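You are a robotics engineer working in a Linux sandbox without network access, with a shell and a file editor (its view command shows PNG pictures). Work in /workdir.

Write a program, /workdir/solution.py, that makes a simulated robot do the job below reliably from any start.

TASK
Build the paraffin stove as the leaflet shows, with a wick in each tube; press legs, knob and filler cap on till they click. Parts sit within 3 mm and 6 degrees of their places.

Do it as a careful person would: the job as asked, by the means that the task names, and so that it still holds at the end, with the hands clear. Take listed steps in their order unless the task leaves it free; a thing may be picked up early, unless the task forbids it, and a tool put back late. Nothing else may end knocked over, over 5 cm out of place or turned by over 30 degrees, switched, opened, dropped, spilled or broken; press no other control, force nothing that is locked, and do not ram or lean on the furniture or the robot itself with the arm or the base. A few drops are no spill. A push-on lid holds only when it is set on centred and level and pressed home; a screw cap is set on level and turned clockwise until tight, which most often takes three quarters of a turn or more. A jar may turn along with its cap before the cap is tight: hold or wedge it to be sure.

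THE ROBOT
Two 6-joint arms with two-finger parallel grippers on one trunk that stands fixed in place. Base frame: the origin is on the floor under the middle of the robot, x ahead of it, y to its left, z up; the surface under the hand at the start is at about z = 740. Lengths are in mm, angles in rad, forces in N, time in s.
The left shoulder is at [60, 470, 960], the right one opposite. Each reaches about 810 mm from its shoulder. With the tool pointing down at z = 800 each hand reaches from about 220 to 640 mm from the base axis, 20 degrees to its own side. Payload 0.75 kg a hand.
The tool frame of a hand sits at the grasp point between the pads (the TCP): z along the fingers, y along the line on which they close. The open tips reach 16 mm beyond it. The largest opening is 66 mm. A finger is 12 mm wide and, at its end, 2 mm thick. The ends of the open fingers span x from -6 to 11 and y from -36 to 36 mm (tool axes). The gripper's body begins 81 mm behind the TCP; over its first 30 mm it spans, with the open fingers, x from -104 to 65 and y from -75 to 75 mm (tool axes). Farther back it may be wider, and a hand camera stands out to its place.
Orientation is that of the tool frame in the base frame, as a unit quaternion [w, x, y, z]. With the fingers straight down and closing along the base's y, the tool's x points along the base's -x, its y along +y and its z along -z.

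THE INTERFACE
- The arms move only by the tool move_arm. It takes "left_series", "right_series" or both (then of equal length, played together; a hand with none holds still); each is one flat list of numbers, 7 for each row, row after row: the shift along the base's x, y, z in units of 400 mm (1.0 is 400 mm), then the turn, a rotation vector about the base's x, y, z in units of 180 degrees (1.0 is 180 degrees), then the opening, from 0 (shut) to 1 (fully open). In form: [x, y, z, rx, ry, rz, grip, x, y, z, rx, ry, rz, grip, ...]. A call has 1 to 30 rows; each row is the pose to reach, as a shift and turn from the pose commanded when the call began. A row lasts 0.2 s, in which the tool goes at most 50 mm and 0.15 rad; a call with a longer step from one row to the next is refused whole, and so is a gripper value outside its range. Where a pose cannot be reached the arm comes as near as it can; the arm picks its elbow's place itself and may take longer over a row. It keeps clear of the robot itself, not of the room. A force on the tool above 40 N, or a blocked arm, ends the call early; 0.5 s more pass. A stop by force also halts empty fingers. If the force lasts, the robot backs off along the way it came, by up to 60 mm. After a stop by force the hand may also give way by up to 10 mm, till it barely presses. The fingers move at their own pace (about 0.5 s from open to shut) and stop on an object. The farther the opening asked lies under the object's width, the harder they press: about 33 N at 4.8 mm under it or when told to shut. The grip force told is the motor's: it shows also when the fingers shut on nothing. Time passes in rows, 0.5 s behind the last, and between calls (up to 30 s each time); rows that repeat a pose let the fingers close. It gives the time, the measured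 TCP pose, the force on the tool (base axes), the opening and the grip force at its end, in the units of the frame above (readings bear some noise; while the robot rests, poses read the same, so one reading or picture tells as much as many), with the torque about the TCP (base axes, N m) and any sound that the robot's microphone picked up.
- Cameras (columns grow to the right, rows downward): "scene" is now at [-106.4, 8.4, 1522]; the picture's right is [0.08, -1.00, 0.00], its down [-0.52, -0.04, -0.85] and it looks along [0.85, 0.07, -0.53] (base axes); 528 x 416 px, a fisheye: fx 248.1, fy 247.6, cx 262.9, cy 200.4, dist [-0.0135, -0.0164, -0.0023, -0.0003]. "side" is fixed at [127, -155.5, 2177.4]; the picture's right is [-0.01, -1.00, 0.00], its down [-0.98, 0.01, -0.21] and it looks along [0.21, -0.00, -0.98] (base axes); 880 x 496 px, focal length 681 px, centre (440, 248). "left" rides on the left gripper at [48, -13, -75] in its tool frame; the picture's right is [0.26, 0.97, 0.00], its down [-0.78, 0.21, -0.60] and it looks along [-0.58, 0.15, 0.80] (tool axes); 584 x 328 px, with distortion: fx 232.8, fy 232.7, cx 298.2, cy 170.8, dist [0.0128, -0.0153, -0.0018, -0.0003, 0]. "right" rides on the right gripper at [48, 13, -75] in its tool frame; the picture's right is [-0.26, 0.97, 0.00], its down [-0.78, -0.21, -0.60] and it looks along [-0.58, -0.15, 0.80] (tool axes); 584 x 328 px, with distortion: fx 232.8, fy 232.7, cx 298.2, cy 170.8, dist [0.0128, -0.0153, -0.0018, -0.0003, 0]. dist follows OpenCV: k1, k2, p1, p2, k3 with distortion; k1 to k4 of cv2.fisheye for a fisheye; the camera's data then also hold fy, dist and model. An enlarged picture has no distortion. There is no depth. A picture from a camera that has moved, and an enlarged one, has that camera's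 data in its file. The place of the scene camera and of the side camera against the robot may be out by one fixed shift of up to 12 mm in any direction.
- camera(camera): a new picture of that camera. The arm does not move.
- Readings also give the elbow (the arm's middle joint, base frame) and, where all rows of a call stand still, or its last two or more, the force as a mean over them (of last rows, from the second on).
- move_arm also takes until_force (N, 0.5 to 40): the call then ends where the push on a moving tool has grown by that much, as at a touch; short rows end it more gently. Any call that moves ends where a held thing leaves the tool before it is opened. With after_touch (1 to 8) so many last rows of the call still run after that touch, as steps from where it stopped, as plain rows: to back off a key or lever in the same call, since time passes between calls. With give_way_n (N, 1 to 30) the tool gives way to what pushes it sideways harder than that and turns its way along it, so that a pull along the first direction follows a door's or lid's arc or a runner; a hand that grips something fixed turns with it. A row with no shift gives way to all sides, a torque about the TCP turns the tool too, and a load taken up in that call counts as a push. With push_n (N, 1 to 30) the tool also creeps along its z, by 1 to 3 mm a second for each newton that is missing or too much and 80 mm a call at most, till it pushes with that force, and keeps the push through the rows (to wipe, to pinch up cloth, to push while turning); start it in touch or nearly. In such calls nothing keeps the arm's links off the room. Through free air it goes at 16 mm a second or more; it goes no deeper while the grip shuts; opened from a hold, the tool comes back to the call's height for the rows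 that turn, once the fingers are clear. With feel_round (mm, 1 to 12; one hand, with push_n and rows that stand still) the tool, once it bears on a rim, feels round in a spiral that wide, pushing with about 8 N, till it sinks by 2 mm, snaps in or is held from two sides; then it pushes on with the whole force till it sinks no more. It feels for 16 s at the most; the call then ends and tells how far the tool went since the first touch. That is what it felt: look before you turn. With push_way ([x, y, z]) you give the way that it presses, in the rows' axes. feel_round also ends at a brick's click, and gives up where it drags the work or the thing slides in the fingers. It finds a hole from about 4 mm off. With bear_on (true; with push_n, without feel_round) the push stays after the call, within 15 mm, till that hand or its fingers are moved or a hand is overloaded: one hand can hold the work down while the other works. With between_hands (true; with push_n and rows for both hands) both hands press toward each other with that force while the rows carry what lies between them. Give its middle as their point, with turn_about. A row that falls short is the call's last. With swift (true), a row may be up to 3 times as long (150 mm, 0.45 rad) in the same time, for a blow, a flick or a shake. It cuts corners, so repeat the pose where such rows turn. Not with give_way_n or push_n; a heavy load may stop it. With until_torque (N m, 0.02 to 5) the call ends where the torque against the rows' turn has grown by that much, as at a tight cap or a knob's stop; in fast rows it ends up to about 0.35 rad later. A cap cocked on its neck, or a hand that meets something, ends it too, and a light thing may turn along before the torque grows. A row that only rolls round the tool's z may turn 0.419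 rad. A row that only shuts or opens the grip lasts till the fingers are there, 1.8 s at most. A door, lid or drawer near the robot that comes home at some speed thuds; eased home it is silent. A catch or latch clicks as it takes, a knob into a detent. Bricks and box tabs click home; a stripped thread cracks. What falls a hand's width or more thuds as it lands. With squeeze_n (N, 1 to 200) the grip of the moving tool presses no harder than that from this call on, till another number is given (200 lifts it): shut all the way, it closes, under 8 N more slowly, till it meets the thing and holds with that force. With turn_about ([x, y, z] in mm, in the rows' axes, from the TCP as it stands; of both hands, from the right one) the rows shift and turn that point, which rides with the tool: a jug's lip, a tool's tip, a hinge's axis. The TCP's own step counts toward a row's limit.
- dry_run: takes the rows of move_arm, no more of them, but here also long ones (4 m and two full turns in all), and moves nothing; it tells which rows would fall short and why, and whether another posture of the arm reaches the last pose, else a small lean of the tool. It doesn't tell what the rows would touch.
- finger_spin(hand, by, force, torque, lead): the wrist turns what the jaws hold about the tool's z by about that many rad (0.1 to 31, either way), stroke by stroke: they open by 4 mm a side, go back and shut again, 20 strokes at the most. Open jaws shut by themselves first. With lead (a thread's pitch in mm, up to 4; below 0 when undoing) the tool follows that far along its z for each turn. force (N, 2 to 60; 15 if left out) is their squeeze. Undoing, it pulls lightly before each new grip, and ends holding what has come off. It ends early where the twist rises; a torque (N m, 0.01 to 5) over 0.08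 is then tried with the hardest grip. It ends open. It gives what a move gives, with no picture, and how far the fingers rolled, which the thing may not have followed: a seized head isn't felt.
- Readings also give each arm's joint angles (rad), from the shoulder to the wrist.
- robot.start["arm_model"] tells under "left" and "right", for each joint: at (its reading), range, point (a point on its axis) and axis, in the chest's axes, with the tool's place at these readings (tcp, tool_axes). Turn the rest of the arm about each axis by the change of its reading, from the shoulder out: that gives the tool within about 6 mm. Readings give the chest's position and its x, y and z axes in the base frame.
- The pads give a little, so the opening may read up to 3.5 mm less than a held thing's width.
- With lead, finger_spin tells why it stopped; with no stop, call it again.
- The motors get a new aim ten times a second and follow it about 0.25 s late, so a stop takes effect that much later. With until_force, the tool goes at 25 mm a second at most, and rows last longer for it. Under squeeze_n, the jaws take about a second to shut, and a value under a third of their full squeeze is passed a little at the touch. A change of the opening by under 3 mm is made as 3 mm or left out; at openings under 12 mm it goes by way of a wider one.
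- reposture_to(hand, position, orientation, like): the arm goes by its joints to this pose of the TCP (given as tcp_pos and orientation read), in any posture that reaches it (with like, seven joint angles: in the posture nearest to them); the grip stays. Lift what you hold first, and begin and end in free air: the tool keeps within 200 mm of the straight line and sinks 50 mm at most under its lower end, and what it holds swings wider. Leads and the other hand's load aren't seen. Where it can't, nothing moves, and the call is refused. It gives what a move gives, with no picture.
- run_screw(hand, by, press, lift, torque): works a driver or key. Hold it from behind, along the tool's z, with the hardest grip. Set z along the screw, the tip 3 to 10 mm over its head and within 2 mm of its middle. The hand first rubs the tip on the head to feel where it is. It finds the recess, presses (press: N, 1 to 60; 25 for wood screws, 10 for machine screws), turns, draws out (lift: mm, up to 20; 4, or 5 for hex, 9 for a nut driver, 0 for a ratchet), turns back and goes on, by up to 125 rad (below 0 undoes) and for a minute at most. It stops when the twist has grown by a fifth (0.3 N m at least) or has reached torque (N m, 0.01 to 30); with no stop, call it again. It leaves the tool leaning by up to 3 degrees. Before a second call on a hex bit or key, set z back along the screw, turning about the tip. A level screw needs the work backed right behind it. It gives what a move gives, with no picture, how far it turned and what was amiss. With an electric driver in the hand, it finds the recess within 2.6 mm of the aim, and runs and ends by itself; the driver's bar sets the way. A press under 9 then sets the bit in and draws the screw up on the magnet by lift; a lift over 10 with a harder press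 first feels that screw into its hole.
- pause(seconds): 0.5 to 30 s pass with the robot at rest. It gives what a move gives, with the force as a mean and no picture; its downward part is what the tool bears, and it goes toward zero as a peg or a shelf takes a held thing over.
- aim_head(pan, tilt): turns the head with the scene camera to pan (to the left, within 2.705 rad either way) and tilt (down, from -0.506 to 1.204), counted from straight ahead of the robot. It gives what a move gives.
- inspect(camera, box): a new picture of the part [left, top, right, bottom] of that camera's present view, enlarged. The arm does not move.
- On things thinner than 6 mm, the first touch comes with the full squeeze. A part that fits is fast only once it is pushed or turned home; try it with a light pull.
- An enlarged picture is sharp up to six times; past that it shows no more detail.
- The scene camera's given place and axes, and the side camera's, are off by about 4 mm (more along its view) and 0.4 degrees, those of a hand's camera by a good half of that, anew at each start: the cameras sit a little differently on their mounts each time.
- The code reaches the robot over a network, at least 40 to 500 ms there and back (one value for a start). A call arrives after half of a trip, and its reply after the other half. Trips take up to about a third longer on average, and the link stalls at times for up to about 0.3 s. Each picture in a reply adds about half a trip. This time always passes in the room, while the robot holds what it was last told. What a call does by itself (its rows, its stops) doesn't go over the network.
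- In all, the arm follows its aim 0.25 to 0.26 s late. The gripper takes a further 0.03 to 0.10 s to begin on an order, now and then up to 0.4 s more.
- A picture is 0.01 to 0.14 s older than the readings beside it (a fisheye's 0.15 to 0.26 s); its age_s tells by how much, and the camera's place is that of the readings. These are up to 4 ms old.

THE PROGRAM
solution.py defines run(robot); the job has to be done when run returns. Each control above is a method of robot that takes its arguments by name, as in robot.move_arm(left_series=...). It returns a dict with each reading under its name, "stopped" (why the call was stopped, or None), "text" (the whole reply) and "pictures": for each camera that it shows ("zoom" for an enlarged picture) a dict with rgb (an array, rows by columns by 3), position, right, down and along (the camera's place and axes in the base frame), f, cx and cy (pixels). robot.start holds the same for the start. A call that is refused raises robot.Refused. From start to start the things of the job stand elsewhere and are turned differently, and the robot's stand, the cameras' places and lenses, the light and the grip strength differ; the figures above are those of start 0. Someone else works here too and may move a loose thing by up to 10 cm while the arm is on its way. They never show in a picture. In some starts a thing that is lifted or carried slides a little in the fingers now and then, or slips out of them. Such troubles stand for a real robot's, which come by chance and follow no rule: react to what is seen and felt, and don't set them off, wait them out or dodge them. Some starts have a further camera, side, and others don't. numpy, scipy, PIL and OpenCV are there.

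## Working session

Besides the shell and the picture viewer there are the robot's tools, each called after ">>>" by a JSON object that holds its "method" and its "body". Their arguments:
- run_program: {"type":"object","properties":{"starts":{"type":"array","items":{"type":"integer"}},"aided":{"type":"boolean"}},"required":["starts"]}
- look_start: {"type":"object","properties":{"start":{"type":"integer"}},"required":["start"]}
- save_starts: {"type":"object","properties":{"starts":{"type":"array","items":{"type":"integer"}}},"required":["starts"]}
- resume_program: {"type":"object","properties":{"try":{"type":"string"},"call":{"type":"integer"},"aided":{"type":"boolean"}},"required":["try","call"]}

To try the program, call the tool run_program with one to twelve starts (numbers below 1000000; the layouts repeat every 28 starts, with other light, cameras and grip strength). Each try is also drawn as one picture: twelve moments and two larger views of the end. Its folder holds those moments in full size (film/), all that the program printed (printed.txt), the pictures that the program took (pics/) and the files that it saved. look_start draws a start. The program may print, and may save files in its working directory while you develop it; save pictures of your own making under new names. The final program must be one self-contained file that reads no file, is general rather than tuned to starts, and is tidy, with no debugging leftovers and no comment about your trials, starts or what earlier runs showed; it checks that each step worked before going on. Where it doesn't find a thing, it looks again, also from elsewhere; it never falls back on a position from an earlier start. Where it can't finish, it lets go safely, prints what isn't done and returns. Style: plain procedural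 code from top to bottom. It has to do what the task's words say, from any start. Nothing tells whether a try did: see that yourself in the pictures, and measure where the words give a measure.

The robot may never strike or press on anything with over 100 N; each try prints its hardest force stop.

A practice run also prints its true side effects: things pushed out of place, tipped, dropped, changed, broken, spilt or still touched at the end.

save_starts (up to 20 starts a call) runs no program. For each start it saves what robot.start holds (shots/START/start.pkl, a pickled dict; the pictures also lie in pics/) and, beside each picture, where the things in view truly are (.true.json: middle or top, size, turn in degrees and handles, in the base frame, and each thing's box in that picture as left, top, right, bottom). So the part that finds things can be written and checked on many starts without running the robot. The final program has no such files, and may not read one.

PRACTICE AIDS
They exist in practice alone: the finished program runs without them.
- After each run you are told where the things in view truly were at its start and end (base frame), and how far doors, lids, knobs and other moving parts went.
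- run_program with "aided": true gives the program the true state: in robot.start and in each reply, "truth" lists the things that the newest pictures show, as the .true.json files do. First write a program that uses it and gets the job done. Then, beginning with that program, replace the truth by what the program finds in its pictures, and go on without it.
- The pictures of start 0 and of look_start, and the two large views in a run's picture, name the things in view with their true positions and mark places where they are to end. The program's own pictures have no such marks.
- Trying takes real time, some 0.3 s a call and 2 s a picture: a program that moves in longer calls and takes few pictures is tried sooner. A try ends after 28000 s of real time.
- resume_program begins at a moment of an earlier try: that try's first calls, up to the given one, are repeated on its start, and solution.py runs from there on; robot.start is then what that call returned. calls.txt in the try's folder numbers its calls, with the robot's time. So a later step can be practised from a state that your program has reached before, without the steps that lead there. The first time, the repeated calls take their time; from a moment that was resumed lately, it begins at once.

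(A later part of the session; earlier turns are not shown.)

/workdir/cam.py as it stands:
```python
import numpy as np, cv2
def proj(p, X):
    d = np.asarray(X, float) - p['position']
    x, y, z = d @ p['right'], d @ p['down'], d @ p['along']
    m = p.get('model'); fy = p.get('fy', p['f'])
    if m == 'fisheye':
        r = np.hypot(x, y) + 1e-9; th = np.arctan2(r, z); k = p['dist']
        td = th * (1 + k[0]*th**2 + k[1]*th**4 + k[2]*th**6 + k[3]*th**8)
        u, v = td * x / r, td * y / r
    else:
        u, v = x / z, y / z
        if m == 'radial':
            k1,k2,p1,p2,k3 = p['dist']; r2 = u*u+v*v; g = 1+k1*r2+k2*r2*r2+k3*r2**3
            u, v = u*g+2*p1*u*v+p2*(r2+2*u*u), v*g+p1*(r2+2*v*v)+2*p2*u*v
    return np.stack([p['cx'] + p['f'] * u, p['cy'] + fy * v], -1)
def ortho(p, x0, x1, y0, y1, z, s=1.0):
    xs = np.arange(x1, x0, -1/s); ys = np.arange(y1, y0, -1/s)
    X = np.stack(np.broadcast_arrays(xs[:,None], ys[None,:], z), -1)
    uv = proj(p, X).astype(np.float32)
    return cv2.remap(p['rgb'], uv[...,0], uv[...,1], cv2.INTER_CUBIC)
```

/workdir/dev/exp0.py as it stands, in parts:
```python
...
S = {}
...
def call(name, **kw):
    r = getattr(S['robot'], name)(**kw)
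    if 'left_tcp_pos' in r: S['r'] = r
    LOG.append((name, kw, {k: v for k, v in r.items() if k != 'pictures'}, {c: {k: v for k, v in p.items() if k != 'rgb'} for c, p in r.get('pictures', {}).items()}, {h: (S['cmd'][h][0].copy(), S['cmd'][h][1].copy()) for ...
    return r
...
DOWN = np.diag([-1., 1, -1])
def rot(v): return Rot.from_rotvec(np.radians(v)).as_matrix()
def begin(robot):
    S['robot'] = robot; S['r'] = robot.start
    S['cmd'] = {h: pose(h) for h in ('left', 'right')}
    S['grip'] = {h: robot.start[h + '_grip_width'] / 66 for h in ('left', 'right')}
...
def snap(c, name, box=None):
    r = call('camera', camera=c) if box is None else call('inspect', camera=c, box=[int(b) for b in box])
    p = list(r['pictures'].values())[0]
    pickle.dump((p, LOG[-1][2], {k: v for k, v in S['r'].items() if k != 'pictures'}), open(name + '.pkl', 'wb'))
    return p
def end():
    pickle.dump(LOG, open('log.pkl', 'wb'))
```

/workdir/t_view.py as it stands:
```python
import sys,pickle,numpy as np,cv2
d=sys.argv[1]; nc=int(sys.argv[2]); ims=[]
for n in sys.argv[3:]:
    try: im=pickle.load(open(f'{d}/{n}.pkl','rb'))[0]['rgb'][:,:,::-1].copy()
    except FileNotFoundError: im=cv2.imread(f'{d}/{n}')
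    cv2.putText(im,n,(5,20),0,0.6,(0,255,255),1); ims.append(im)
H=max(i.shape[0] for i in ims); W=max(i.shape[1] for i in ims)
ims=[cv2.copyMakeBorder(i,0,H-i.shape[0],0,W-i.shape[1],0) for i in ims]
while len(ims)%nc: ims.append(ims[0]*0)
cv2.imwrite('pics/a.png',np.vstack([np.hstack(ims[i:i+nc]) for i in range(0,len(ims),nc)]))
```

View /workdir/pics/a.png

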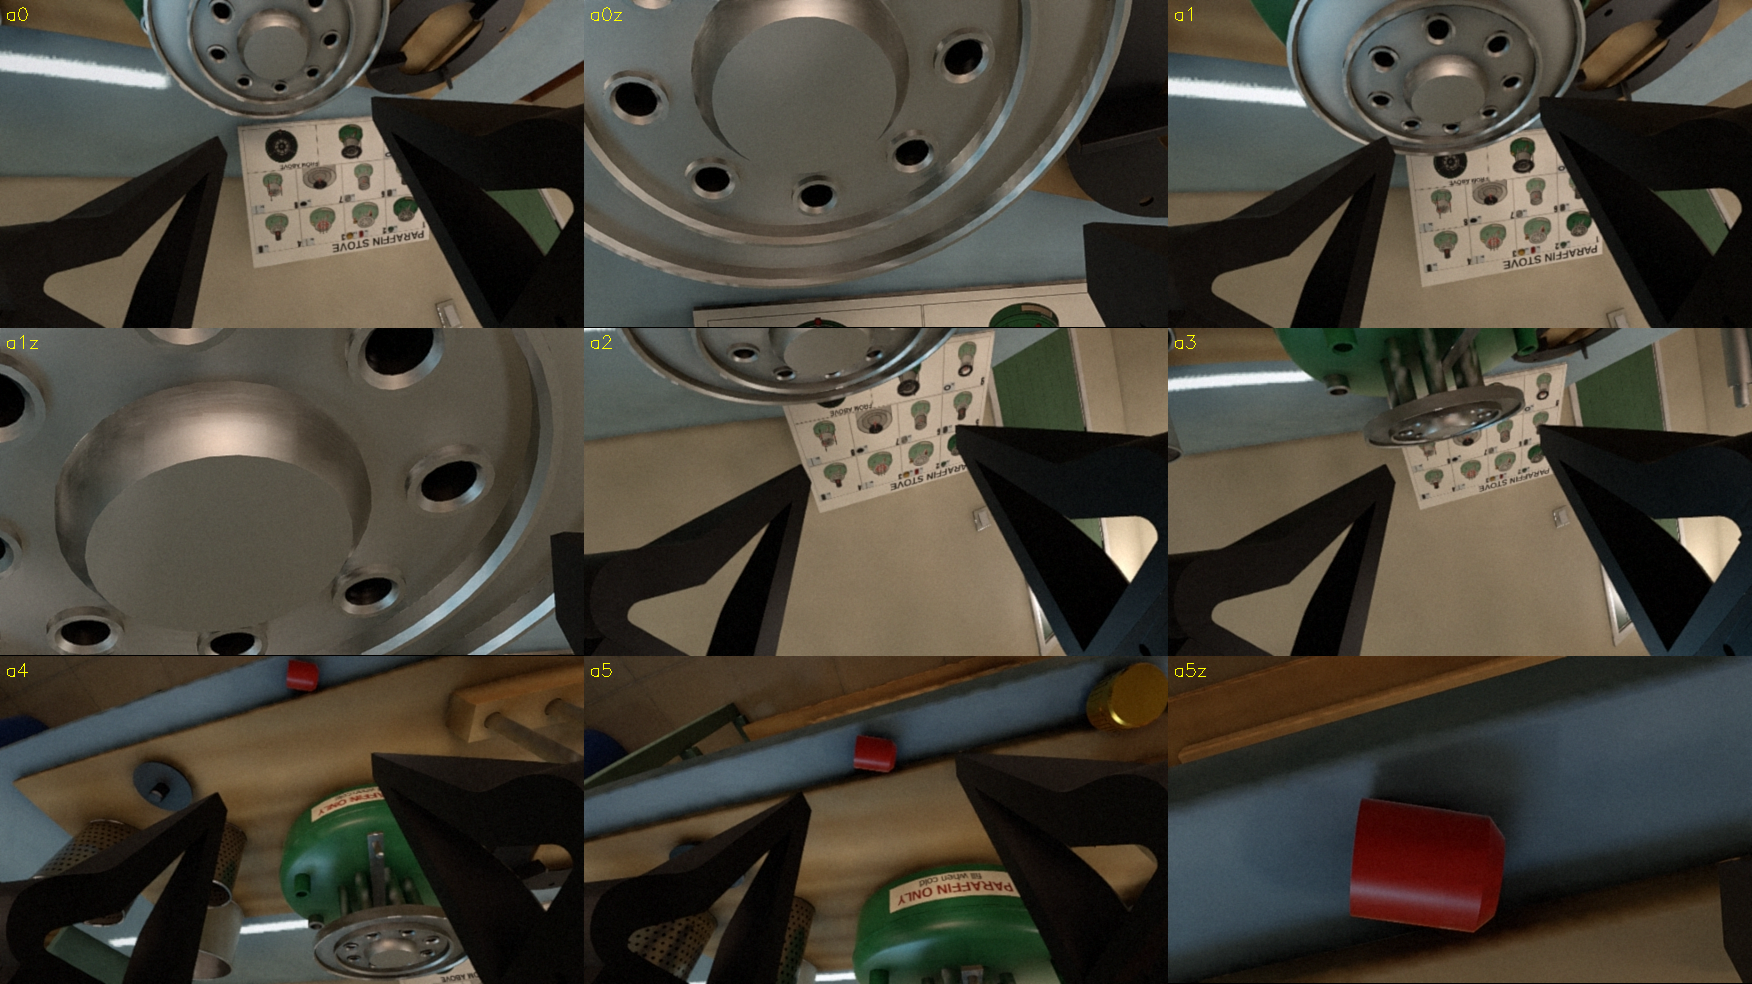

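```bash
cd /workdir; cat > kin.py <<'EOF'
import numpy as np
from scipy.spatial.transform import Rotation as Rot
L1, L2, L3, A0 = 305.94, 300.0, 199.7, np.arctan2(60, 300)
SH = {'left': np.array([60., 470, 960]), 'right': np.array([60., -470, 960])}
SG = {'left': np.array([-1, 1, 1, -1, 1, -1.]), 'right': np.ones(6)}
def Rz(a): c, s = np.cos(a), np.sin(a); return np.array([[c, -s, 0], [s, c, 0], [0, 0, 1]])
def Ry(a): c, s = np.cos(a), np.sin(a); return np.array([[c, 0, s], [0, 1, 0], [-s, 0, c]])
def fk(h, q, full=False):
    q = q * SG[h]
    R1 = Rz(q[0]); E = SH[h] + R1 @ Ry(q[1] + A0) @ [0, 0, L1]
    R3 = R1 @ Ry(q[1] + q[2]); W = E + R3[:, 2] * L2
    R4 = R3 @ Rz(q[3]); R = R4 @ Ry(q[4]) @ Rz(q[5])
    p = W + R[:, 2] * L3
    if full: return p, R, [SH[h], SH[h], E, W, W, W], np.array([R1[:, 2], R1[:, 1], R1[:, 1], R3[:, 2], R4[:, 1], R[:, 2]]) * SG[h][:, None]
    return p, R
def ik(h, p, R, near):
    w = p - R[:, 2] * L3 - SH[h]; d = np.linalg.norm(w)
    a = np.arctan2(np.hypot(w[0], w[1]), w[2])
    b1 = np.arccos(np.clip((L1**2 + d*d - L2**2) / (2*L1*d), -1, 1)); b2 = np.arccos(np.clip((L2**2 + d*d - L1**2) / (2*L2*d), -1, 1))
    q1 = np.arctan2(w[1], w[0]); q2 = a - b1 - A0; q3 = a + b2 - q2
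    M = (Rz(q1) @ Ry(q2 + q3)).T @ R
    out = []
    for s in (1, -1):
        q5 = s * np.arccos(np.clip(M[2, 2], -1, 1)); q4 = np.arctan2(s * M[1, 2], s * M[0, 2]); q6 = np.arctan2(s * M[2, 1], -s * M[2, 0])
        out.append(np.array([q1, q2, q3, q4, q5, q6]) * SG[h])
    return min(out, key=lambda q: np.abs(q - near).sum())
def jq(r, h): return np.array(r[h + '_joint angles'])[[0, 1, 3, 4, 5, 6]]
def rp(r, h):
    q = r[h + '_orientation']; return np.array(r[h + '_tcp_pos']), Rot.from_quat([q[1], q[2], q[3], q[0]]).as_matrix()
EOF
cat > t1.py <<'EOF'
import pickle,numpy as np
from kin import *
np.set_printoptions(precision=1,suppress=True,linewidth=200)
L=pickle.load(open('runs/007_start0/log.pkl','rb'))
h='right'
for i,(n,kw,r,p,cmd) in enumerate(L):
    if 'left_tcp_pos' not in r: continue
    q=jq(r,h); pp,R=fk(h,q); p0,R0=rp(r,h)
    qc=ik(h,*cmd[h],q)
    _,_,P,A=fk(h,q,True)
    J=np.array([np.r_[np.cross(a,pp-c)/1000,a] for c,a in zip(P,A)]).T
    tau=J.T@np.r_[r[h+'_wrist_force'],r[h+'_ft_torque']]
    print(i,'fkerr',pp-p0,'qc',qc*1000,'d',(qc-q)*1000,'tau',np.round(tau,2).tolist())
for i in (-9,-7,-1): print([l for l in L[i][2]['text'].split('\n') if not l.startswith(('left_','right_'))])
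r=L[0][2]; h='left'; print(fk(h,jq(r,h))[0]-rp(r,h)[0], Rot.from_matrix(fk(h,jq(r,h))[1]@rp(r,h)[1].T).as_rotvec()*1000)
L=pickle.load(open('runs/006_start0/log.pkl','rb'))
print([l for l in L[1][2]['text'].split('\n') if not l.startswith(('left_','right_'))], L[1][2].keys())
EOF
python3 t1.py
```

```text
0 fkerr [ 0.4  0.5 -0.3] qc [ 405.2 -130.6 1746.3   -2.4 1535.6  403.3] d [ 0.2 -3.6  2.3 -2.4 -2.4  2.3] tau [0.09, -0.07, -1.0, 0.02, -0.42, 0.0]
1 fkerr [ 0.4 -0.2 -0.7] qc [ 562.3 -170.3 1884.5   30.9  904.5  -61.1] d [  7.3 -15.3   6.5  -9.1 -10.5   4.9] tau [-0.15, -0.49, -3.02, -0.09, -1.51, -0.04]
2 fkerr [-0.   0.2  0.5] qc [ 619.1  159.  1740.2   -6.2  718.8   11.8] d [  5.1  11.  -17.8 -16.2  -5.2  14.8] tau [-0.32, 0.88, 3.91, -0.07, 2.42, 0.02]
5 fkerr [ 0.4 -0.1 -0.5] qc [ 616.1  164.1 1733.2   -4.   720.7    7.5] d [  2.1   7.1 -17.8 -13.   -2.3   9.5] tau [0.27, 0.71, 3.95, 0.06, 2.48, 0.0]
6 fkerr [ 0.2  0.3 -0.3] qc [ 613.2  169.2 1726.2   -1.8  722.6    3.3] d [  0.2   7.2 -15.8 -11.8  -0.4   8.3] tau [0.29, 1.28, 4.32, 0.02, 2.35, -0.03]
7 fkerr [ 0.5 -0.1 -0.4] qc [ 610.3  174.2 1719.2    0.4  724.6   -0.8] d [  3.3   6.2 -13.8 -13.6   1.6   9.2] tau [0.2, 1.18, 4.18, -0.04, 2.13, -0.05]
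8 fkerr [ 0.5 -0.1 -0.2] qc [ 607.4  179.3 1712.1    2.6  726.6   -5. ] d [  0.4   6.3 -15.9 -11.4   2.6   7. ] tau [0.73, 1.22, 4.59, 0.07, 2.45, -0.07]
9 fkerr [0.4 0.6 0.1] qc [ 604.5  184.4 1704.9    4.8  728.6   -9. ] d [  0.5   4.4 -14.1 -12.2   4.6   8. ] tau [0.61, 1.03, 4.25, 0.11, 2.19, -0.0]
10 fkerr [ 0.3  0.2 -0.3] qc [ 601.7  189.6 1697.7    6.9  730.7  -13.1] d [  2.7   4.6 -14.3 -14.1   4.7  10.9] tau [0.55, 1.52, 4.84, 0.01, 2.4, -0.06]
11 fkerr [ 0.2 -0.   0. ] qc [ 598.9  194.7 1690.5    9.   732.8  -17. ] d [  1.9   7.7 -16.5 -14.    4.8   9. ] tau [0.31, 1.03, 4.3, -0.02, 2.2, -0.03]
12 fkerr [0.2 0.4 0.1] qc [ 596.1  199.9 1683.2   11.   735.   -21. ] d [  1.1   5.9 -14.8 -13.    5.   10. ] tau [0.76, 1.02, 4.07, 0.09, 2.08, -0.03]
13 fkerr [ 0.7 -0.4 -0. ] qc [ 598.9  194.7 1690.5    9.   732.8  -17. ] d [  5.9   0.7  -7.5 -15.    2.8  14. ] tau [-0.02, 0.1, 1.08, -0.01, 0.62, 0.0]
14 fkerr [ 0.7 -0.3  0.1] qc [ 601.7  189.6 1697.7    6.9  730.7  -13.1] d [  8.7  -4.4  -0.3 -17.1   0.7  17.9] tau [-0.49, -1.12, -2.23, -0.08, -1.02, 0.01]
15 fkerr [-0.4  0.5 -0.3] qc [ 604.5  184.4 1704.9    4.8  728.6   -9. ] d [  5.5  -9.6   2.9 -18.2  -1.4  15. ] tau [-0.17, -1.14, -3.04, 0.04, -1.55, 0.02]
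16 fkerr [ 0.3  0.2 -0.2] qc [ 607.4  179.3 1712.1    2.6  726.6   -5. ] d [  7.4 -14.7   5.1 -18.4  -3.4  18. ] tau [-0.29, -0.88, -3.0, -0.04, -1.53, 0.0]
17 fkerr [-0.4 -0.1 -0.8] qc [ 610.3  174.2 1719.2    0.4  724.6   -0.8] d [  8.3 -19.8   3.2 -18.6  -5.4  18.2] tau [-0.38, -0.8, -3.56, -0.07, -1.78, 0.01]
18 fkerr [ 0.3  0.2 -0.3] qc [ 613.2  169.2 1726.2   -1.8  722.6    3.3] d [  7.2 -24.8   5.2 -17.8  -5.4  17.3] tau [-0.22, -0.77, -3.94, -0.01, -2.03, 0.01]
19 fkerr [0.7 0.  0.2] qc [ 616.1  164.1 1733.2   -4.   720.7    7.5] d [  7.1 -27.9   3.2 -16.   -3.3  14.5] tau [-0.52, -0.33, -4.27, -0.09, -2.35, 0.02]
20 fkerr [0.3 0.1 0.2] qc [ 619.1  159.  1740.2   -6.2  718.8   11.8] d [  8.1 -28.    5.2 -18.2  -5.2  16.8] tau [-0.73, -0.35, -4.35, -0.13, -2.38, 0.04]
21 fkerr [0.3 0.3 0.1] qc [ 623.2  162.6 1735.2   -9.4  720.2   17.8] d [  7.2 -24.4   0.2 -18.4  -3.8  17.8] tau [0.31, 0.34, -2.67, 0.16, -1.54, 0.04]
22 fkerr [ 0.1 -0.2 -0.6] qc [ 627.4  166.3 1730.2  -12.5  721.6   23.7] d [  6.4 -20.7  -6.8 -17.5  -2.4  16.7] tau [-0.21, 1.04, -0.41, 0.0, -0.46, 0.03]
23 fkerr [ 0.2  0.3 -0.3] qc [ 631.5  169.9 1725.1  -15.6  723.1   29.5] d [  6.5 -17.1  -9.9 -17.6  -0.9  15.5] tau [-1.04, 1.04, 0.81, -0.24, 0.41, 0.02]
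24 fkerr [ 0.4  0.3 -0.5] qc [ 635.6  173.6 1720.1  -18.6  724.6   35.3] d [  7.6 -13.4 -14.9 -18.6   1.6  16.3] tau [-0.84, 2.0, 3.03, -0.15, 1.36, 0.06]
25 fkerr [ 0.1 -0.  -1.1] qc [ 639.6  177.3 1714.9  -21.6  726.1   41.1] d [  7.6  -9.7 -15.1 -18.6   3.1  17.1] tau [-0.26, 1.34, 2.92, 0.01, 1.38, 0.05]
26 fkerr [ 0.1  0.5 -0.7] qc [ 643.6  181.  1709.7  -24.6  727.6   46.8] d [  6.6  -6.  -16.3 -17.6   3.6  16.8] tau [-0.68, 1.45, 3.85, -0.12, 1.96, 0.02]
27 fkerr [ 0.1  0.2 -0.9] qc [ 647.7  184.8 1704.5  -27.6  729.2   52.5] d [  5.7  -2.2 -16.5 -15.6   5.2  15.5] tau [-0.31, 1.68, 3.84, -0.05, 1.73, -0.0]
28 fkerr [ 0.3 -0.  -1. ] qc [ 651.6  188.5 1699.2  -30.5  730.9   58.1] d [  5.6   1.5 -16.8 -14.5   6.9  14.1] tau [-0.14, 1.1, 4.37, 0.03, 2.21, 0.03]
29 fkerr [-0.2  0.6 -0.7] qc [ 647.7  184.8 1704.5  -27.6  729.2   52.5] d [ -0.3  -2.2  -9.5 -11.6   3.2   8.5] tau [0.3, 0.77, 2.46, 0.03, 1.2, -0.03]
30 fkerr [-0.2  0.4 -0.6] qc [ 643.6  181.  1709.7  -24.6  727.6   46.8] d [ -0.4  -6.   -4.3 -12.6   1.6   8.8] tau [1.11, -0.38, 0.32, 0.23, 0.24, -0.05]
31 fkerr [-0.1  0.3 -0.6] qc [ 639.6  177.3 1714.9  -21.6  726.1   41.1] d [  0.6  -9.7   0.9 -12.6   0.1   8.1] tau [0.52, -0.87, -2.04, 0.06, -0.99, -0.03]
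32 fkerr [ 0.4  0.  -0.4] qc [ 635.6  173.6 1720.1  -18.6  724.6   35.3] d [  0.6 -13.4   4.1 -11.6  -1.4   7.3] tau [0.31, -0.89, -2.99, 0.05, -1.53, 0.01]
33 fkerr [ 0.6  0.  -0.1] qc [ 631.5  169.9 1725.1  -15.6  723.1   29.5] d [  1.5 -17.1   2.1 -12.6  -0.9   6.5] tau [0.11, -0.62, -3.36, -0.03, -1.78, -0.03]
34 fkerr [-0.   0.3 -0.6] qc [ 627.4  166.3 1730.2  -12.5  721.6   23.7] d [  0.4 -20.7   2.2 -12.5  -2.4   9.7] tau [-0.11, -0.57, -3.36, -0.06, -1.72, 0.0]
35 fkerr [ 0.7  0.4 -0.3] qc [ 623.2  162.6 1735.2   -9.4  720.2   17.8] d [  0.2 -24.4   4.2 -12.4  -2.8   8.8] tau [0.08, -0.39, -3.85, -0.05, -2.06, -0.05]
36 fkerr [0.3 0.1 0.5] qc [ 619.1  159.  1740.2   -6.2  718.8   11.8] d [  1.1 -26.    3.2 -13.2  -4.2   9.8] tau [0.31, -0.16, -4.05, 0.07, -2.22, -0.0]
37 fkerr [0.2 0.1 0.1] qc [ 619.1  157.  1736.    -6.2  725.1   11.7] d [  3.1 -28.   -2.  -15.2   2.1  11.7] tau [0.2, 1.89, -0.31, 0.04, -0.89, -0.02]
38 fkerr [0.2 0.3 0.1] qc [ 619.1  154.9 1731.8   -6.1  731.3   11.7] d [  3.1 -28.1  -6.2 -15.1   7.3  11.7] tau [0.24, 2.02, -0.4, 0.05, -1.04, 0.01]
39 fkerr [-0.   0.2 -0.2] qc [ 619.1  152.9 1727.6   -6.1  737.6   11.6] d [  3.1 -29.1 -10.4 -15.1   4.6  11.6] tau [0.55, 2.85, 1.71, 0.08, 0.03, -0.04]
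40 fkerr [ 0.2  0.6 -0.7] qc [ 619.1  150.9 1723.3   -6.1  743.8   11.6] d [  3.1 -31.1 -11.7 -15.1   5.8  11.6] tau [0.41, 3.93, 3.19, 0.06, 0.65, -0.02]
41 fkerr [0.3 0.4 0.3] qc [ 619.1  149.  1718.9   -6.   750.1   11.5] d [  3.1 -29.  -11.1 -15.    5.1  11.5] tau [-0.18, 3.29, 2.55, 0.02, 0.42, 0.07]
42 fkerr [0.1 0.8 0.3] qc [ 619.1  147.1 1714.5   -6.   756.4   11.5] d [  3.1 -28.9 -13.5 -15.    6.4  11.5] tau [0.21, 3.27, 2.48, 0.04, 0.37, 0.0]
43 fkerr [ 0.   0.5 -0.6] qc [ 619.1  145.2 1710.1   -5.9  762.7   11.4] d [  3.1 -29.8 -12.9 -14.9   3.7  11.4] tau [-0.18, 3.73, 3.11, -0.03, 0.62, 0.02]
44 fkerr [0.2 0.6 0.2] qc [ 619.1  143.4 1705.6   -5.9  769.    11.4] d [  3.1 -29.6 -11.4 -14.9   5.   11.4] tau [-0.25, 3.44, 2.96, -0.1, 0.61, -0.01]
45 fkerr [ 0.1  0.5 -0.3] qc [ 619.1  145.2 1710.1   -5.9  762.7   11.4] d [  3.1 -27.8  -6.9 -14.9  -1.3  11.4] tau [0.43, 1.9, 0.2, 0.07, -0.3, -0.03]
46 fkerr [0.  0.4 0.2] qc [ 619.1  147.1 1714.5   -6.   756.4   11.5] d [  3.1 -23.9  -2.5 -15.   -2.6  11.5] tau [-0.35, 0.45, -1.81, -0.11, -1.03, -0.01]
47 fkerr [0.2 0.4 0.3] qc [ 619.1  149.  1718.9   -6.   750.1   11.5] d [  3.1 -22.    1.9 -15.   -3.9  11.5] tau [-0.15, -0.31, -3.09, -0.07, -1.6, -0.02]
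48 fkerr [ 0.2  0.3 -0.2] qc [ 619.1  150.9 1723.3   -6.1  743.8   11.6] d [  3.1 -20.1   2.3 -15.1  -3.2  11.6] tau [0.2, -1.26, -4.13, 0.06, -1.99, 0.0]
49 fkerr [ 0.1  0.5 -0.1] qc [ 619.1  152.9 1727.6   -6.1  737.6   11.6] d [  3.1 -18.1   3.6 -15.1  -2.4  11.6] tau [-0.19, -1.1, -3.64, -0.05, -1.73, 0.0]
50 fkerr [0.2 0.6 0.1] qc [ 619.1  154.9 1731.8   -6.1  731.3   11.7] d [  3.1 -16.1   5.8 -15.1  -3.7  11.7] tau [-0.08, -1.16, -3.41, -0.05, -1.56, -0.02]
51 fkerr [-0.2  0.3 -0.7] qc [ 619.1  157.  1736.    -6.2  725.1   11.7] d [  3.1 -14.    3.  -15.2  -4.9  11.7] tau [0.53, -1.18, -3.19, 0.13, -1.4, -0.02]
52 fkerr [ 0.1  0.5 -0.4] qc [ 619.1  159.  1740.2   -6.2  718.8   11.8] d [  3.1 -12.    5.2 -15.2  -5.2  11.8] tau [0.18, -1.35, -3.14, 0.04, -1.3, -0.01]
53 fkerr [ 0.6 -0.1  0.5] qc [ 619.1  159.  1740.2   -6.2  718.8   11.8] d [  5.1 -10.    3.2 -15.2  -4.2  11.8] tau [-0.08, -0.96, -2.36, -0.05, -0.98, -0.03]
54 fkerr [ 0.4 -0.3  0.1] qc [ 619.1  223.6 1830.1   -7.7  564.4   13.6] d [  5.1   7.6   3.1 -19.7  -6.6  16.6] tau [0.08, -2.41, -2.54, 0.03, -0.71, 0.02]
57 fkerr [ 0.1  0.3 -0.4] qc [ 621.   101.5 2179.2   47.2 -186.5  -41.3] d [  5.  -25.5   4.2  70.2 -10.5 -62.3] tau [-0.53, 1.64, -2.18, 0.05, -0.46, 0.01]
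59 fkerr [0.4 0.1 0.4] qc [ 723.3 -104.8 2590.6  252.2 -400.1 -176.6] d [ 18.3 -13.8   7.6  55.2 -14.1 -36.6] tau [-0.23, 1.67, -1.53, -0.06, 0.04, -0.07]
61 fkerr [0.  0.4 0.1] qc [  844.2   138.8  1952.2 -3141.6 -1050.6 -2297.4] d [  -26.8    39.8   -49.8 -6199.6   -60.6   -42.4] tau [-0.6, 0.85, 4.06, -0.17, -1.98, -0.03]
63 fkerr [-0.   0.7 -0.2] qc [  927.3   298.   2093.3 -3141.6  -750.3 -2214.3] d [  -30.7    38.    -32.7 -6169.6   -41.3   -85.3] tau [0.15, -1.53, -1.83, 0.02, 0.38, 0.02]
66 fkerr [0.4 0.6 0.2] qc [  927.3   -12.4  1788.  -3141.6 -1366.  -2214.3] d [  -34.7     4.6   -39.  -6204.6   -47.    -25.3] tau [-0.26, 2.15, 1.91, -0.02, 0.23, -0.01]
['taken']
['taken']
['time_s: 63.9', "right joints allow a turn about the tool's z of: [5.236, -0.873]", 'chest position: [0.1, 0.1, 960.0]', 'chest axes: [[1.0, 0.0, 0.0], [0.0, 1.0, 0.0], [0.0, 0.0, 1.0]]', 'head pan, tilt: [0.084, 0.553]']
[0.2 0.5 0.1] [ 1.4  0.7 -0.7]
['time_s: 3.4', 'left hand out of reach, approached as far as the arm can: row 2 (row 2: the arm is stretched; short by 4.0 mm and 0.0 rad)', "left joints allow a turn about the tool's z of: [4.014, -2.094]", 'chest position: [0.1, 0.1, 960.0]', 'chest axes: [[1.0, 0.0, 0.0], [0.0, 1.0, 0.0], [0.0, 0.0, 1.0]]', 'head pan, tilt: [0.084, 0.553]'] dict_keys(['stopped', 'text', 'time_s', 'left_tcp_pos', 'left_orientation', 'left_wrist_force', 'left_ft_torque', 'left_grip_width', 'left_grip_force', 'left_joint angles', 'left_elbow', 'left hand out of reach, approached as far as the arm can', 'right_tcp_pos', 'right_orientation', 'right_wrist_force', 'right_ft_torque', 'right_grip_width', 'right_grip_force', 'right_joint angles', 'right_elbow', "left joints allow a turn about the tool's z of", 'chest position', 'chest axes', 'head pan, tilt', 'truth'])
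```

```bash
cd /workdir; (cat kin.py; cat dev/exp0.py; cat <<'EOF'
LO = np.array([-3.05, -1.8, 0.04, -3.05, -1.83, -3.05]); HI = np.array([3.05, 1.22, 3.1, 3.05, 2.19, 3.05])
def repo(h, q):
    p, R = fk(h, q); o = Rot.from_matrix(R).as_quat()
    r = call('reposture_to', hand=h, position=p.tolist(), orientation=[o[3], o[0], o[1], o[2]], like=[q[0], q[1], 0, q[2], q[3], q[4], q[5]])
    S['cmd'][h] = (p, R)
    print(h, 't', r['time_s'], 'q', q, 'd', np.round((q - jq(r, h)) * 1000), r['stopped'], [l for l in r['text'].split('\n') if not l.startswith(('left', 'right', 'chest', 'head', 'time'))])
def toolR(az, tilt, flip=0): return rot([0, 0, az]) @ rot([0, -tilt, 0]) @ DOWN @ rot([0, 0, flip])
def run(robot):
    import time
    begin(robot)
    T = np.array([t for t in robot.start['truth'] if t['name'] == 'stove tank'][0]['centre']); T[2] = 880
    park = {'left': ik('left', np.array([300., 480, 1100]), toolR(0, 20), np.zeros(6)), 'right': ik('right', np.array([300., -560, 1100]), toolR(0, 20), np.zeros(6))}
    for h in park: repo(h, park[h])
    call('aim_head', pan=float(np.arctan2(T[1], T[0])), tilt=0.85)
    snap('scene', 'scene'); snap('scene', 'scenez', [219, 156, 307, 244])
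    rng = np.random.default_rng(0)
    for h in ('right', 'left'):
        cam = np.array([48, 13 if h == 'right' else -13, -75.])
        q = park[h]; k = 0
        az0 = np.degrees(np.arctan2(*(T - SH[h])[[1, 0]]))
        for flip in (0, 180):
            n = 0
            while n < (16 if flip == 0 else 6):
                tilt = rng.uniform(0, 50) if flip == 0 else rng.uniform(35, 70)
                R = toolR(az0 + (rng.uniform(-40, 40) if flip == 0 else rng.uniform(15, 40)), tilt, flip)
                ray = R @ np.array([-0.2, 0, 0.98])
                p = T - ray * rng.uniform(190, 330) - R @ cam
                qq = ik(h, p, R, np.array([0, 0, 1.5, 0, 1, 0]) if flip == 0 else np.array([0, 0, 1.5, 0, 3, 3]))
                if np.linalg.norm(fk(h, qq)[0] - p) > 0.1 or (qq < LO).any() or (qq > HI).any() or qq[4] < 0.25 or qq[2] < 0.7: continue
                box = np.array([[x, y, z] for x in (-104, 65) for y in (-75, 75) for z in (-81, -120)] + [[0, 0, 16]]) @ R.T + p
                if box[:, 2].min() < 965: continue
                if flip and n == 0:
                    repo(h, park[h]); qp = park[h].copy(); qp[5] = qq[5]; repo(h, qp)
                try: repo(h, qq)
                except robot.Refused as e: print('refused', e); n += 1; continue
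                t0 = time.time()
                snap(h, f'{h}{k}'); n += 1; k += 1
        qp = park[h].copy(); qp[5] = qq[5]; repo(h, qp)
        repo(h, park[h])
    end()
EOF
) > solution.py
```

```text
(no output)
```

>>> {"method": "run_program", "body": {"starts": [11], "aided": true}}

```text
start 11: the program ran to its end; ended at 120 s after 101 calls; force stops 0; side effects: none; picture: runs/008_start11/film.png
truly, at the start (base frame, mm): stove tank middle [480.0, -20.0, 819.0], turned -90.0 degrees; glass fibre wick middle [318.0, 315.0, 793.0], turned -90.0 degrees; glass fibre wick middle [318.0, 279.0, 793.0], turned -90.0 degrees; glass fibre wick middle [318.0, 243.0, 793.0], turned -90.0 degrees; glass fibre wick middle [318.0, 207.0, 793.0], turned -90.0 degrees; glass fibre wick middle [363.0, 315.0, 793.0], turned -90.0 degrees; glass fibre wick middle [363.0, 279.0, 793.0], turned -90.0 degrees; glass fibre wick middle [363.0, 243.0, 793.0], turned -90.0 degrees; glass fibre wick middle [363.0, 207.0, 793.0], turned -90.0 degrees; inner sleeve middle [413.0, -195.0, 794.0], turned -90.0 degrees; outer sleeve middle [323.0, -374.0, 797.0], turned -140.0 degrees; wind shield middle [582.0, -323.0, 798.0], turned -105.0 degrees; flame spreader middle [310.0, -219.0, 766.0], turned -168.0 degrees; pot stand middle [508.0, 235.0, 775.0], turned -90.0 degrees; stove leg middle [318.0, 155.0, 840.0], turned -90.0 degrees; stove leg middle [318.0, 115.0, 840.0], turned -90.0 degrees
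truly, at the end (base frame, mm): stove tank middle [480.0, -20.0, 819.0], turned -90.0 degrees; glass fibre wick middle [318.0, 315.0, 793.0], turned -90.0 degrees; glass fibre wick middle [318.0, 279.0, 793.0], turned -90.0 degrees; glass fibre wick middle [318.0, 243.0, 793.0], turned -90.0 degrees; glass fibre wick middle [318.0, 207.0, 793.0], turned -90.0 degrees; glass fibre wick middle [363.0, 279.0, 793.0], turned -90.0 degrees; glass fibre wick middle [363.0, 243.0, 793.0], turned -90.0 degrees; glass fibre wick middle [363.0, 207.0, 793.0], turned -90.0 degrees; inner sleeve middle [413.0, -195.0, 794.0], turned -90.0 degrees; outer sleeve middle [323.0, -374.0, 797.0], turned -140.0 degrees; wind shield middle [582.0, -323.0, 798.0], turned -105.0 degrees; flame spreader middle [310.0, -219.0, 766.0], turned -168.0 degrees; pot stand middle [508.0, 235.0, 775.0], turned -90.0 degrees; stove leg middle [318.0, 155.0, 840.0], turned -90.0 degrees; stove leg middle [318.0, 115.0, 840.0], turned -90.0 degrees; stove leg middle [318.0, 75.0, 840.0], turned -90.0 degrees
49] d [ -3. -17.   1.   3.  -2.  -3.] None []
left t 64.8 q [ 0.73  0.53  1.05  0.24  1.13 -0.52] d [  3.  -7. -14.  -0. -11.  -1.] None []
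left t 66.7 q [ 0.88  0.25  1.62 -0.12  0.57  0.18] d [  4. -47.   8.  -6. -13.  10.] None []
left t 69.2 q [ 0.96  0.6   0.72 -0.18  1.51  0.53] d [  1.  -5. -18.  -4.   6.   7.] None []
left t 71.8 q [ 0.68  0.11  1.87  0.65  0.45 -0.85] d [ -3. -42.   5.   4.  -8.  -5.] None []
left t 74.4 q [ 0.99  0.53  1.1  -0.33  1.1   0.7 ] d [  3.  -4. -16.  -7.   5.   2.] None []
left t 76.6 q [ 0.73  0.03  1.76  0.27  0.66 -0.4 ] d [ -5. -41.   7.  13.  -8.  -9.] None []
left t 78.5 q [ 0.67  0.28  1.33  0.31  1.04 -0.6 ] d [ -1.  -2. -20.   3.   6.  -2.] None []
left t 80.4 q [ 0.43  0.2   1.64  0.84  0.94 -1.35] d [ -3. -46.   3.   9.  -4.   0.] None []
left t 83.3 q [ 1.07  0.57  0.74 -0.32  1.54  0.83] d [  3.  -4. -16.  -8.   2.   5.] None []
left t 85.8 q [ 0.84  0.19  1.74  0.01  0.44 -0.02] d [ -1. -46.   7.  -5. -14.   2.] None []
left t 88.0 q [ 1.14  0.16  1.69 -0.69  0.79  1.09] d [  3. -42. -15. -11.   4.  11.] None []
left t 89.6 q [ 1.27  0.23  1.65 -0.88  0.95  1.42] d [  4.  -2. -15. -12.   9.  11.] None []
left t 92.6 q [ 0.66  0.37  1.51  0.6   0.68 -0.91] d [ -3.  -5. -11.  13.  -7. -14.] None []
left t 95.0 q [ 0.95  0.41  1.32 -0.27  0.87  0.51] d [  3.  -5. -15.  -3.   4.   4.] None []
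left t 97.2 q [ 0.68  0.46  1.07  0.3   1.2  -0.67] d [ -5.  -9. -10.  12.  -4. -12.] None []
left t 98.9 q [ 0.6   0.53  0.77  0.33  1.53 -0.79] d [ -4.  -2. -21.   8.  11.  -2.] None []
left t 101.6 q [-0.06 -0.62  2.03  0.02  1.38 -0.06] d [ -2. -23.   7.  -3. -10.   8.] None []
left t 104.0 q [-0.06 -0.62  2.03  0.02  1.38 -2.  ] d [ -0. -18.   0.  -1.  -3.  -1.] None []
left t 106.3 q [ 1.14  0.46  1.36 -0.67  0.91 -2.  ] d [  0.  -2. -22.  -0.  -2.  -7.] None []
left t 108.0 q [ 1.14  0.33  1.28 -0.49  1.08 -2.25] d [ -1. -47. -16.   3.   8.  -5.] None []
left t 109.5 q [ 1.07  0.2   1.42 -0.36  0.97 -2.52] d [ -5. -45.   3.   4.  -5.  -7.] None []
left t 111.1 q [ 1.11  0.46  1.31 -0.56  0.93 -2.14] d [  3.  -2. -16. -13.  -4.   7.] None []
left t 112.9 q [ 1.25  0.43  1.15 -0.66  1.24 -1.96] d [  2. -36. -16.  -7.   6.   1.] None []
left t 114.7 q [ 1.3   0.35  1.53 -0.97  0.97 -1.63] d [  1. -49.   7.  -8.  -9.   3.] None []
left t 117.5 q [-0.06 -0.62  2.03  0.02  1.38 -1.63] d [ -2. -25.   7.   3.   2.  10.] None []
left t 119.6 q [-0.06 -0.62  2.03  0.02  1.38 -0.06] d [  1. -20.   2.  -1.  -1.  12.] None []
```

```bash
cd /workdir; ls runs
```

```text
002_start1
004_start0
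005_start0
005_start20
006_start0
007_start0
008_start11
```

```bash
cd /workdir; python3 t_view.py runs/008_start11 3 right0 right3 right6 right9 right17 right19 left1 left8 left18
```

```text
(no output)
```

View /workdir/pics/a.png

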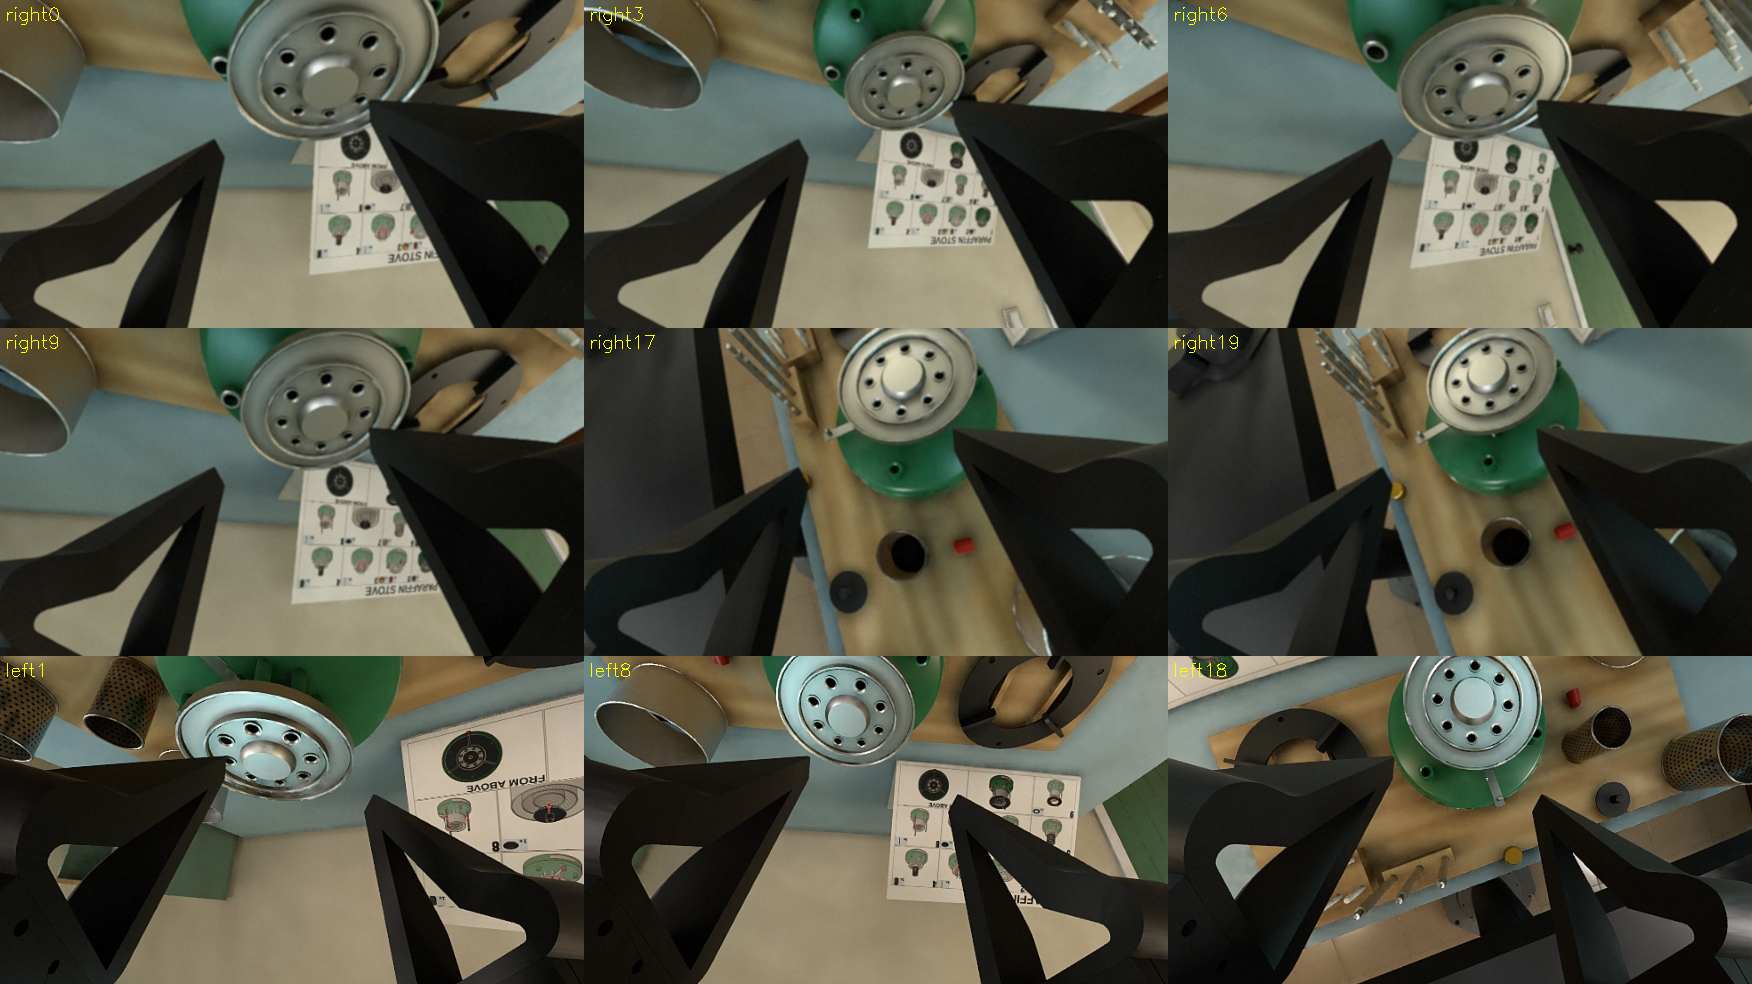

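```bash
cd /workdir; cat > fit0.py <<'EOF'
import numpy as np, cv2, pickle, json
from scipy.spatial.transform import Rotation as Rot
from scipy.optimize import least_squares
from cam import proj
def loadpic(f):
    p = json.load(open(f + '.json')); p = {k: (np.array(v) if isinstance(v, list) else v) for k, v in p.items()}
    p['rgb'] = cv2.imread(f + '.png')[:, :, ::-1].copy(); return p
def camR(p): return np.array([p['right'], p['down'], p['along']]).T
def moved(p, x):
    R = Rot.from_rotvec(x[3:6]).as_matrix() @ camR(p)
    return dict(p, position=p['position'] + x[:3], right=R[:, 0], down=R[:, 1], along=R[:, 2])
def circle(c, r, n=24, a0=0, a1=2*np.pi):
    a = a0 + (np.arange(n) + .5) / n * (a1 - a0)
    u = np.stack([np.cos(a), np.sin(a), 0 * a], 1)
    return np.array(c) + r * u, np.stack([-u[:, 1], u[:, 0], 0 * a], 1)
def draw(p, P, s=2, col=(0, 255, 255), im=None):
    if im is None: im = cv2.resize(p['rgb'][:, :, ::-1], None, fx=s, fy=s, interpolation=cv2.INTER_CUBIC)
    for u in proj(p, P):
        if np.abs(u).max() < 5000: cv2.circle(im, tuple(np.round(((u + .5) * s - .5) * 16).astype(int)), 10, col, -1, cv2.LINE_AA, 4)
    return im
def search(p, P, T, reach, sign=0):
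    u = proj(p, P); t = proj(p, P + 0.1 * T) - u; t /= np.linalg.norm(t, axis=1)[:, None] + 1e-9
    n = np.stack([t[:, 1], -t[:, 0]], 1)
    s = np.arange(-reach - 1, reach + 1.01, .5)
    if 'g' not in p: p['g'] = cv2.GaussianBlur(np.sqrt(p['rgb'].astype(np.float32) + 4), (0, 0), 0.7)
    prof = 0
    for k in (-1, 0, 1):
        m = (u[:, None] + s[None, :, None] * n[:, None] + k * t[:, None]).astype(np.float32)
        prof = prof + cv2.remap(p['g'], m[..., 0], m[..., 1], cv2.INTER_CUBIC, borderMode=cv2.BORDER_REPLICATE) / 3
    d = prof[:, 2:] - prof[:, :-2]; s = s[1:-1]
    g = np.linalg.norm(d, axis=2)
    sg = np.broadcast_to(sign, len(P))[:, None]
    g = np.where(sg * d.sum(2) < 0, 0, g)
    peak = (g[:, 1:-1] >= g[:, :-2]) & (g[:, 1:-1] >= g[:, 2:])
    i = np.argmax(peak * g[:, 1:-1] * np.exp(-.5 * (s[1:-1] / (0.6 * reach))**2), 1) + 1; r = np.arange(len(P))
    a, b, c = g[r, i - 1], g[r, i], g[r, i + 1]
    off = s[i] + .5 * np.clip(.5 * (a - c) / np.minimum(a - 2 * b + c, -1e-6), -1, 1)
    H, W = p['rgb'].shape[:2]
    ok = peak.any(1) & (u[:, 0] > 2) & (u[:, 0] < W - 3) & (u[:, 1] > 2) & (u[:, 1] < H - 3)
    return u + off[:, None] * n, n, b * ok
EOF
cat > t2.py <<'EOF'
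from fit0 import *
def tank(O):
    P=[circle([0,0,135],21,30),circle([0,0,125],26,30),circle([0,0,128],74.5,70),circle([0,0,125],53,60),circle([0,0,40],112,80),circle([0,0,0],112,80)]
    for k in range(8):
        a=np.radians(22.5+45*k); P.append(circle([38*np.cos(a),38*np.sin(a),128],4.7,10))
    for a in (0,120,240):
        a=np.radians(a); P.append(circle([89*np.cos(a),89*np.sin(a),78],5.5,10))
    P.append(circle([90*np.cos(1.047),-90*np.sin(1.047),72],11,16))
    P.append(circle([-107,0,92],3,8))
    return np.vstack([p[0] for p in P])+O
O=np.array([485,-171,752.])
a=loadpic('runs/004_start0/pics/007_zoom'); b=loadpic('runs/004_start0/pics/011_zoom')
cv2.imwrite('pics/a.png',np.hstack([draw(a,tank(O),2.5)[:950,600:1550],draw(b,tank(O),2.5)[:950,150:1050]]))
EOF
python3 t2.py
```

```text
(no output)
```

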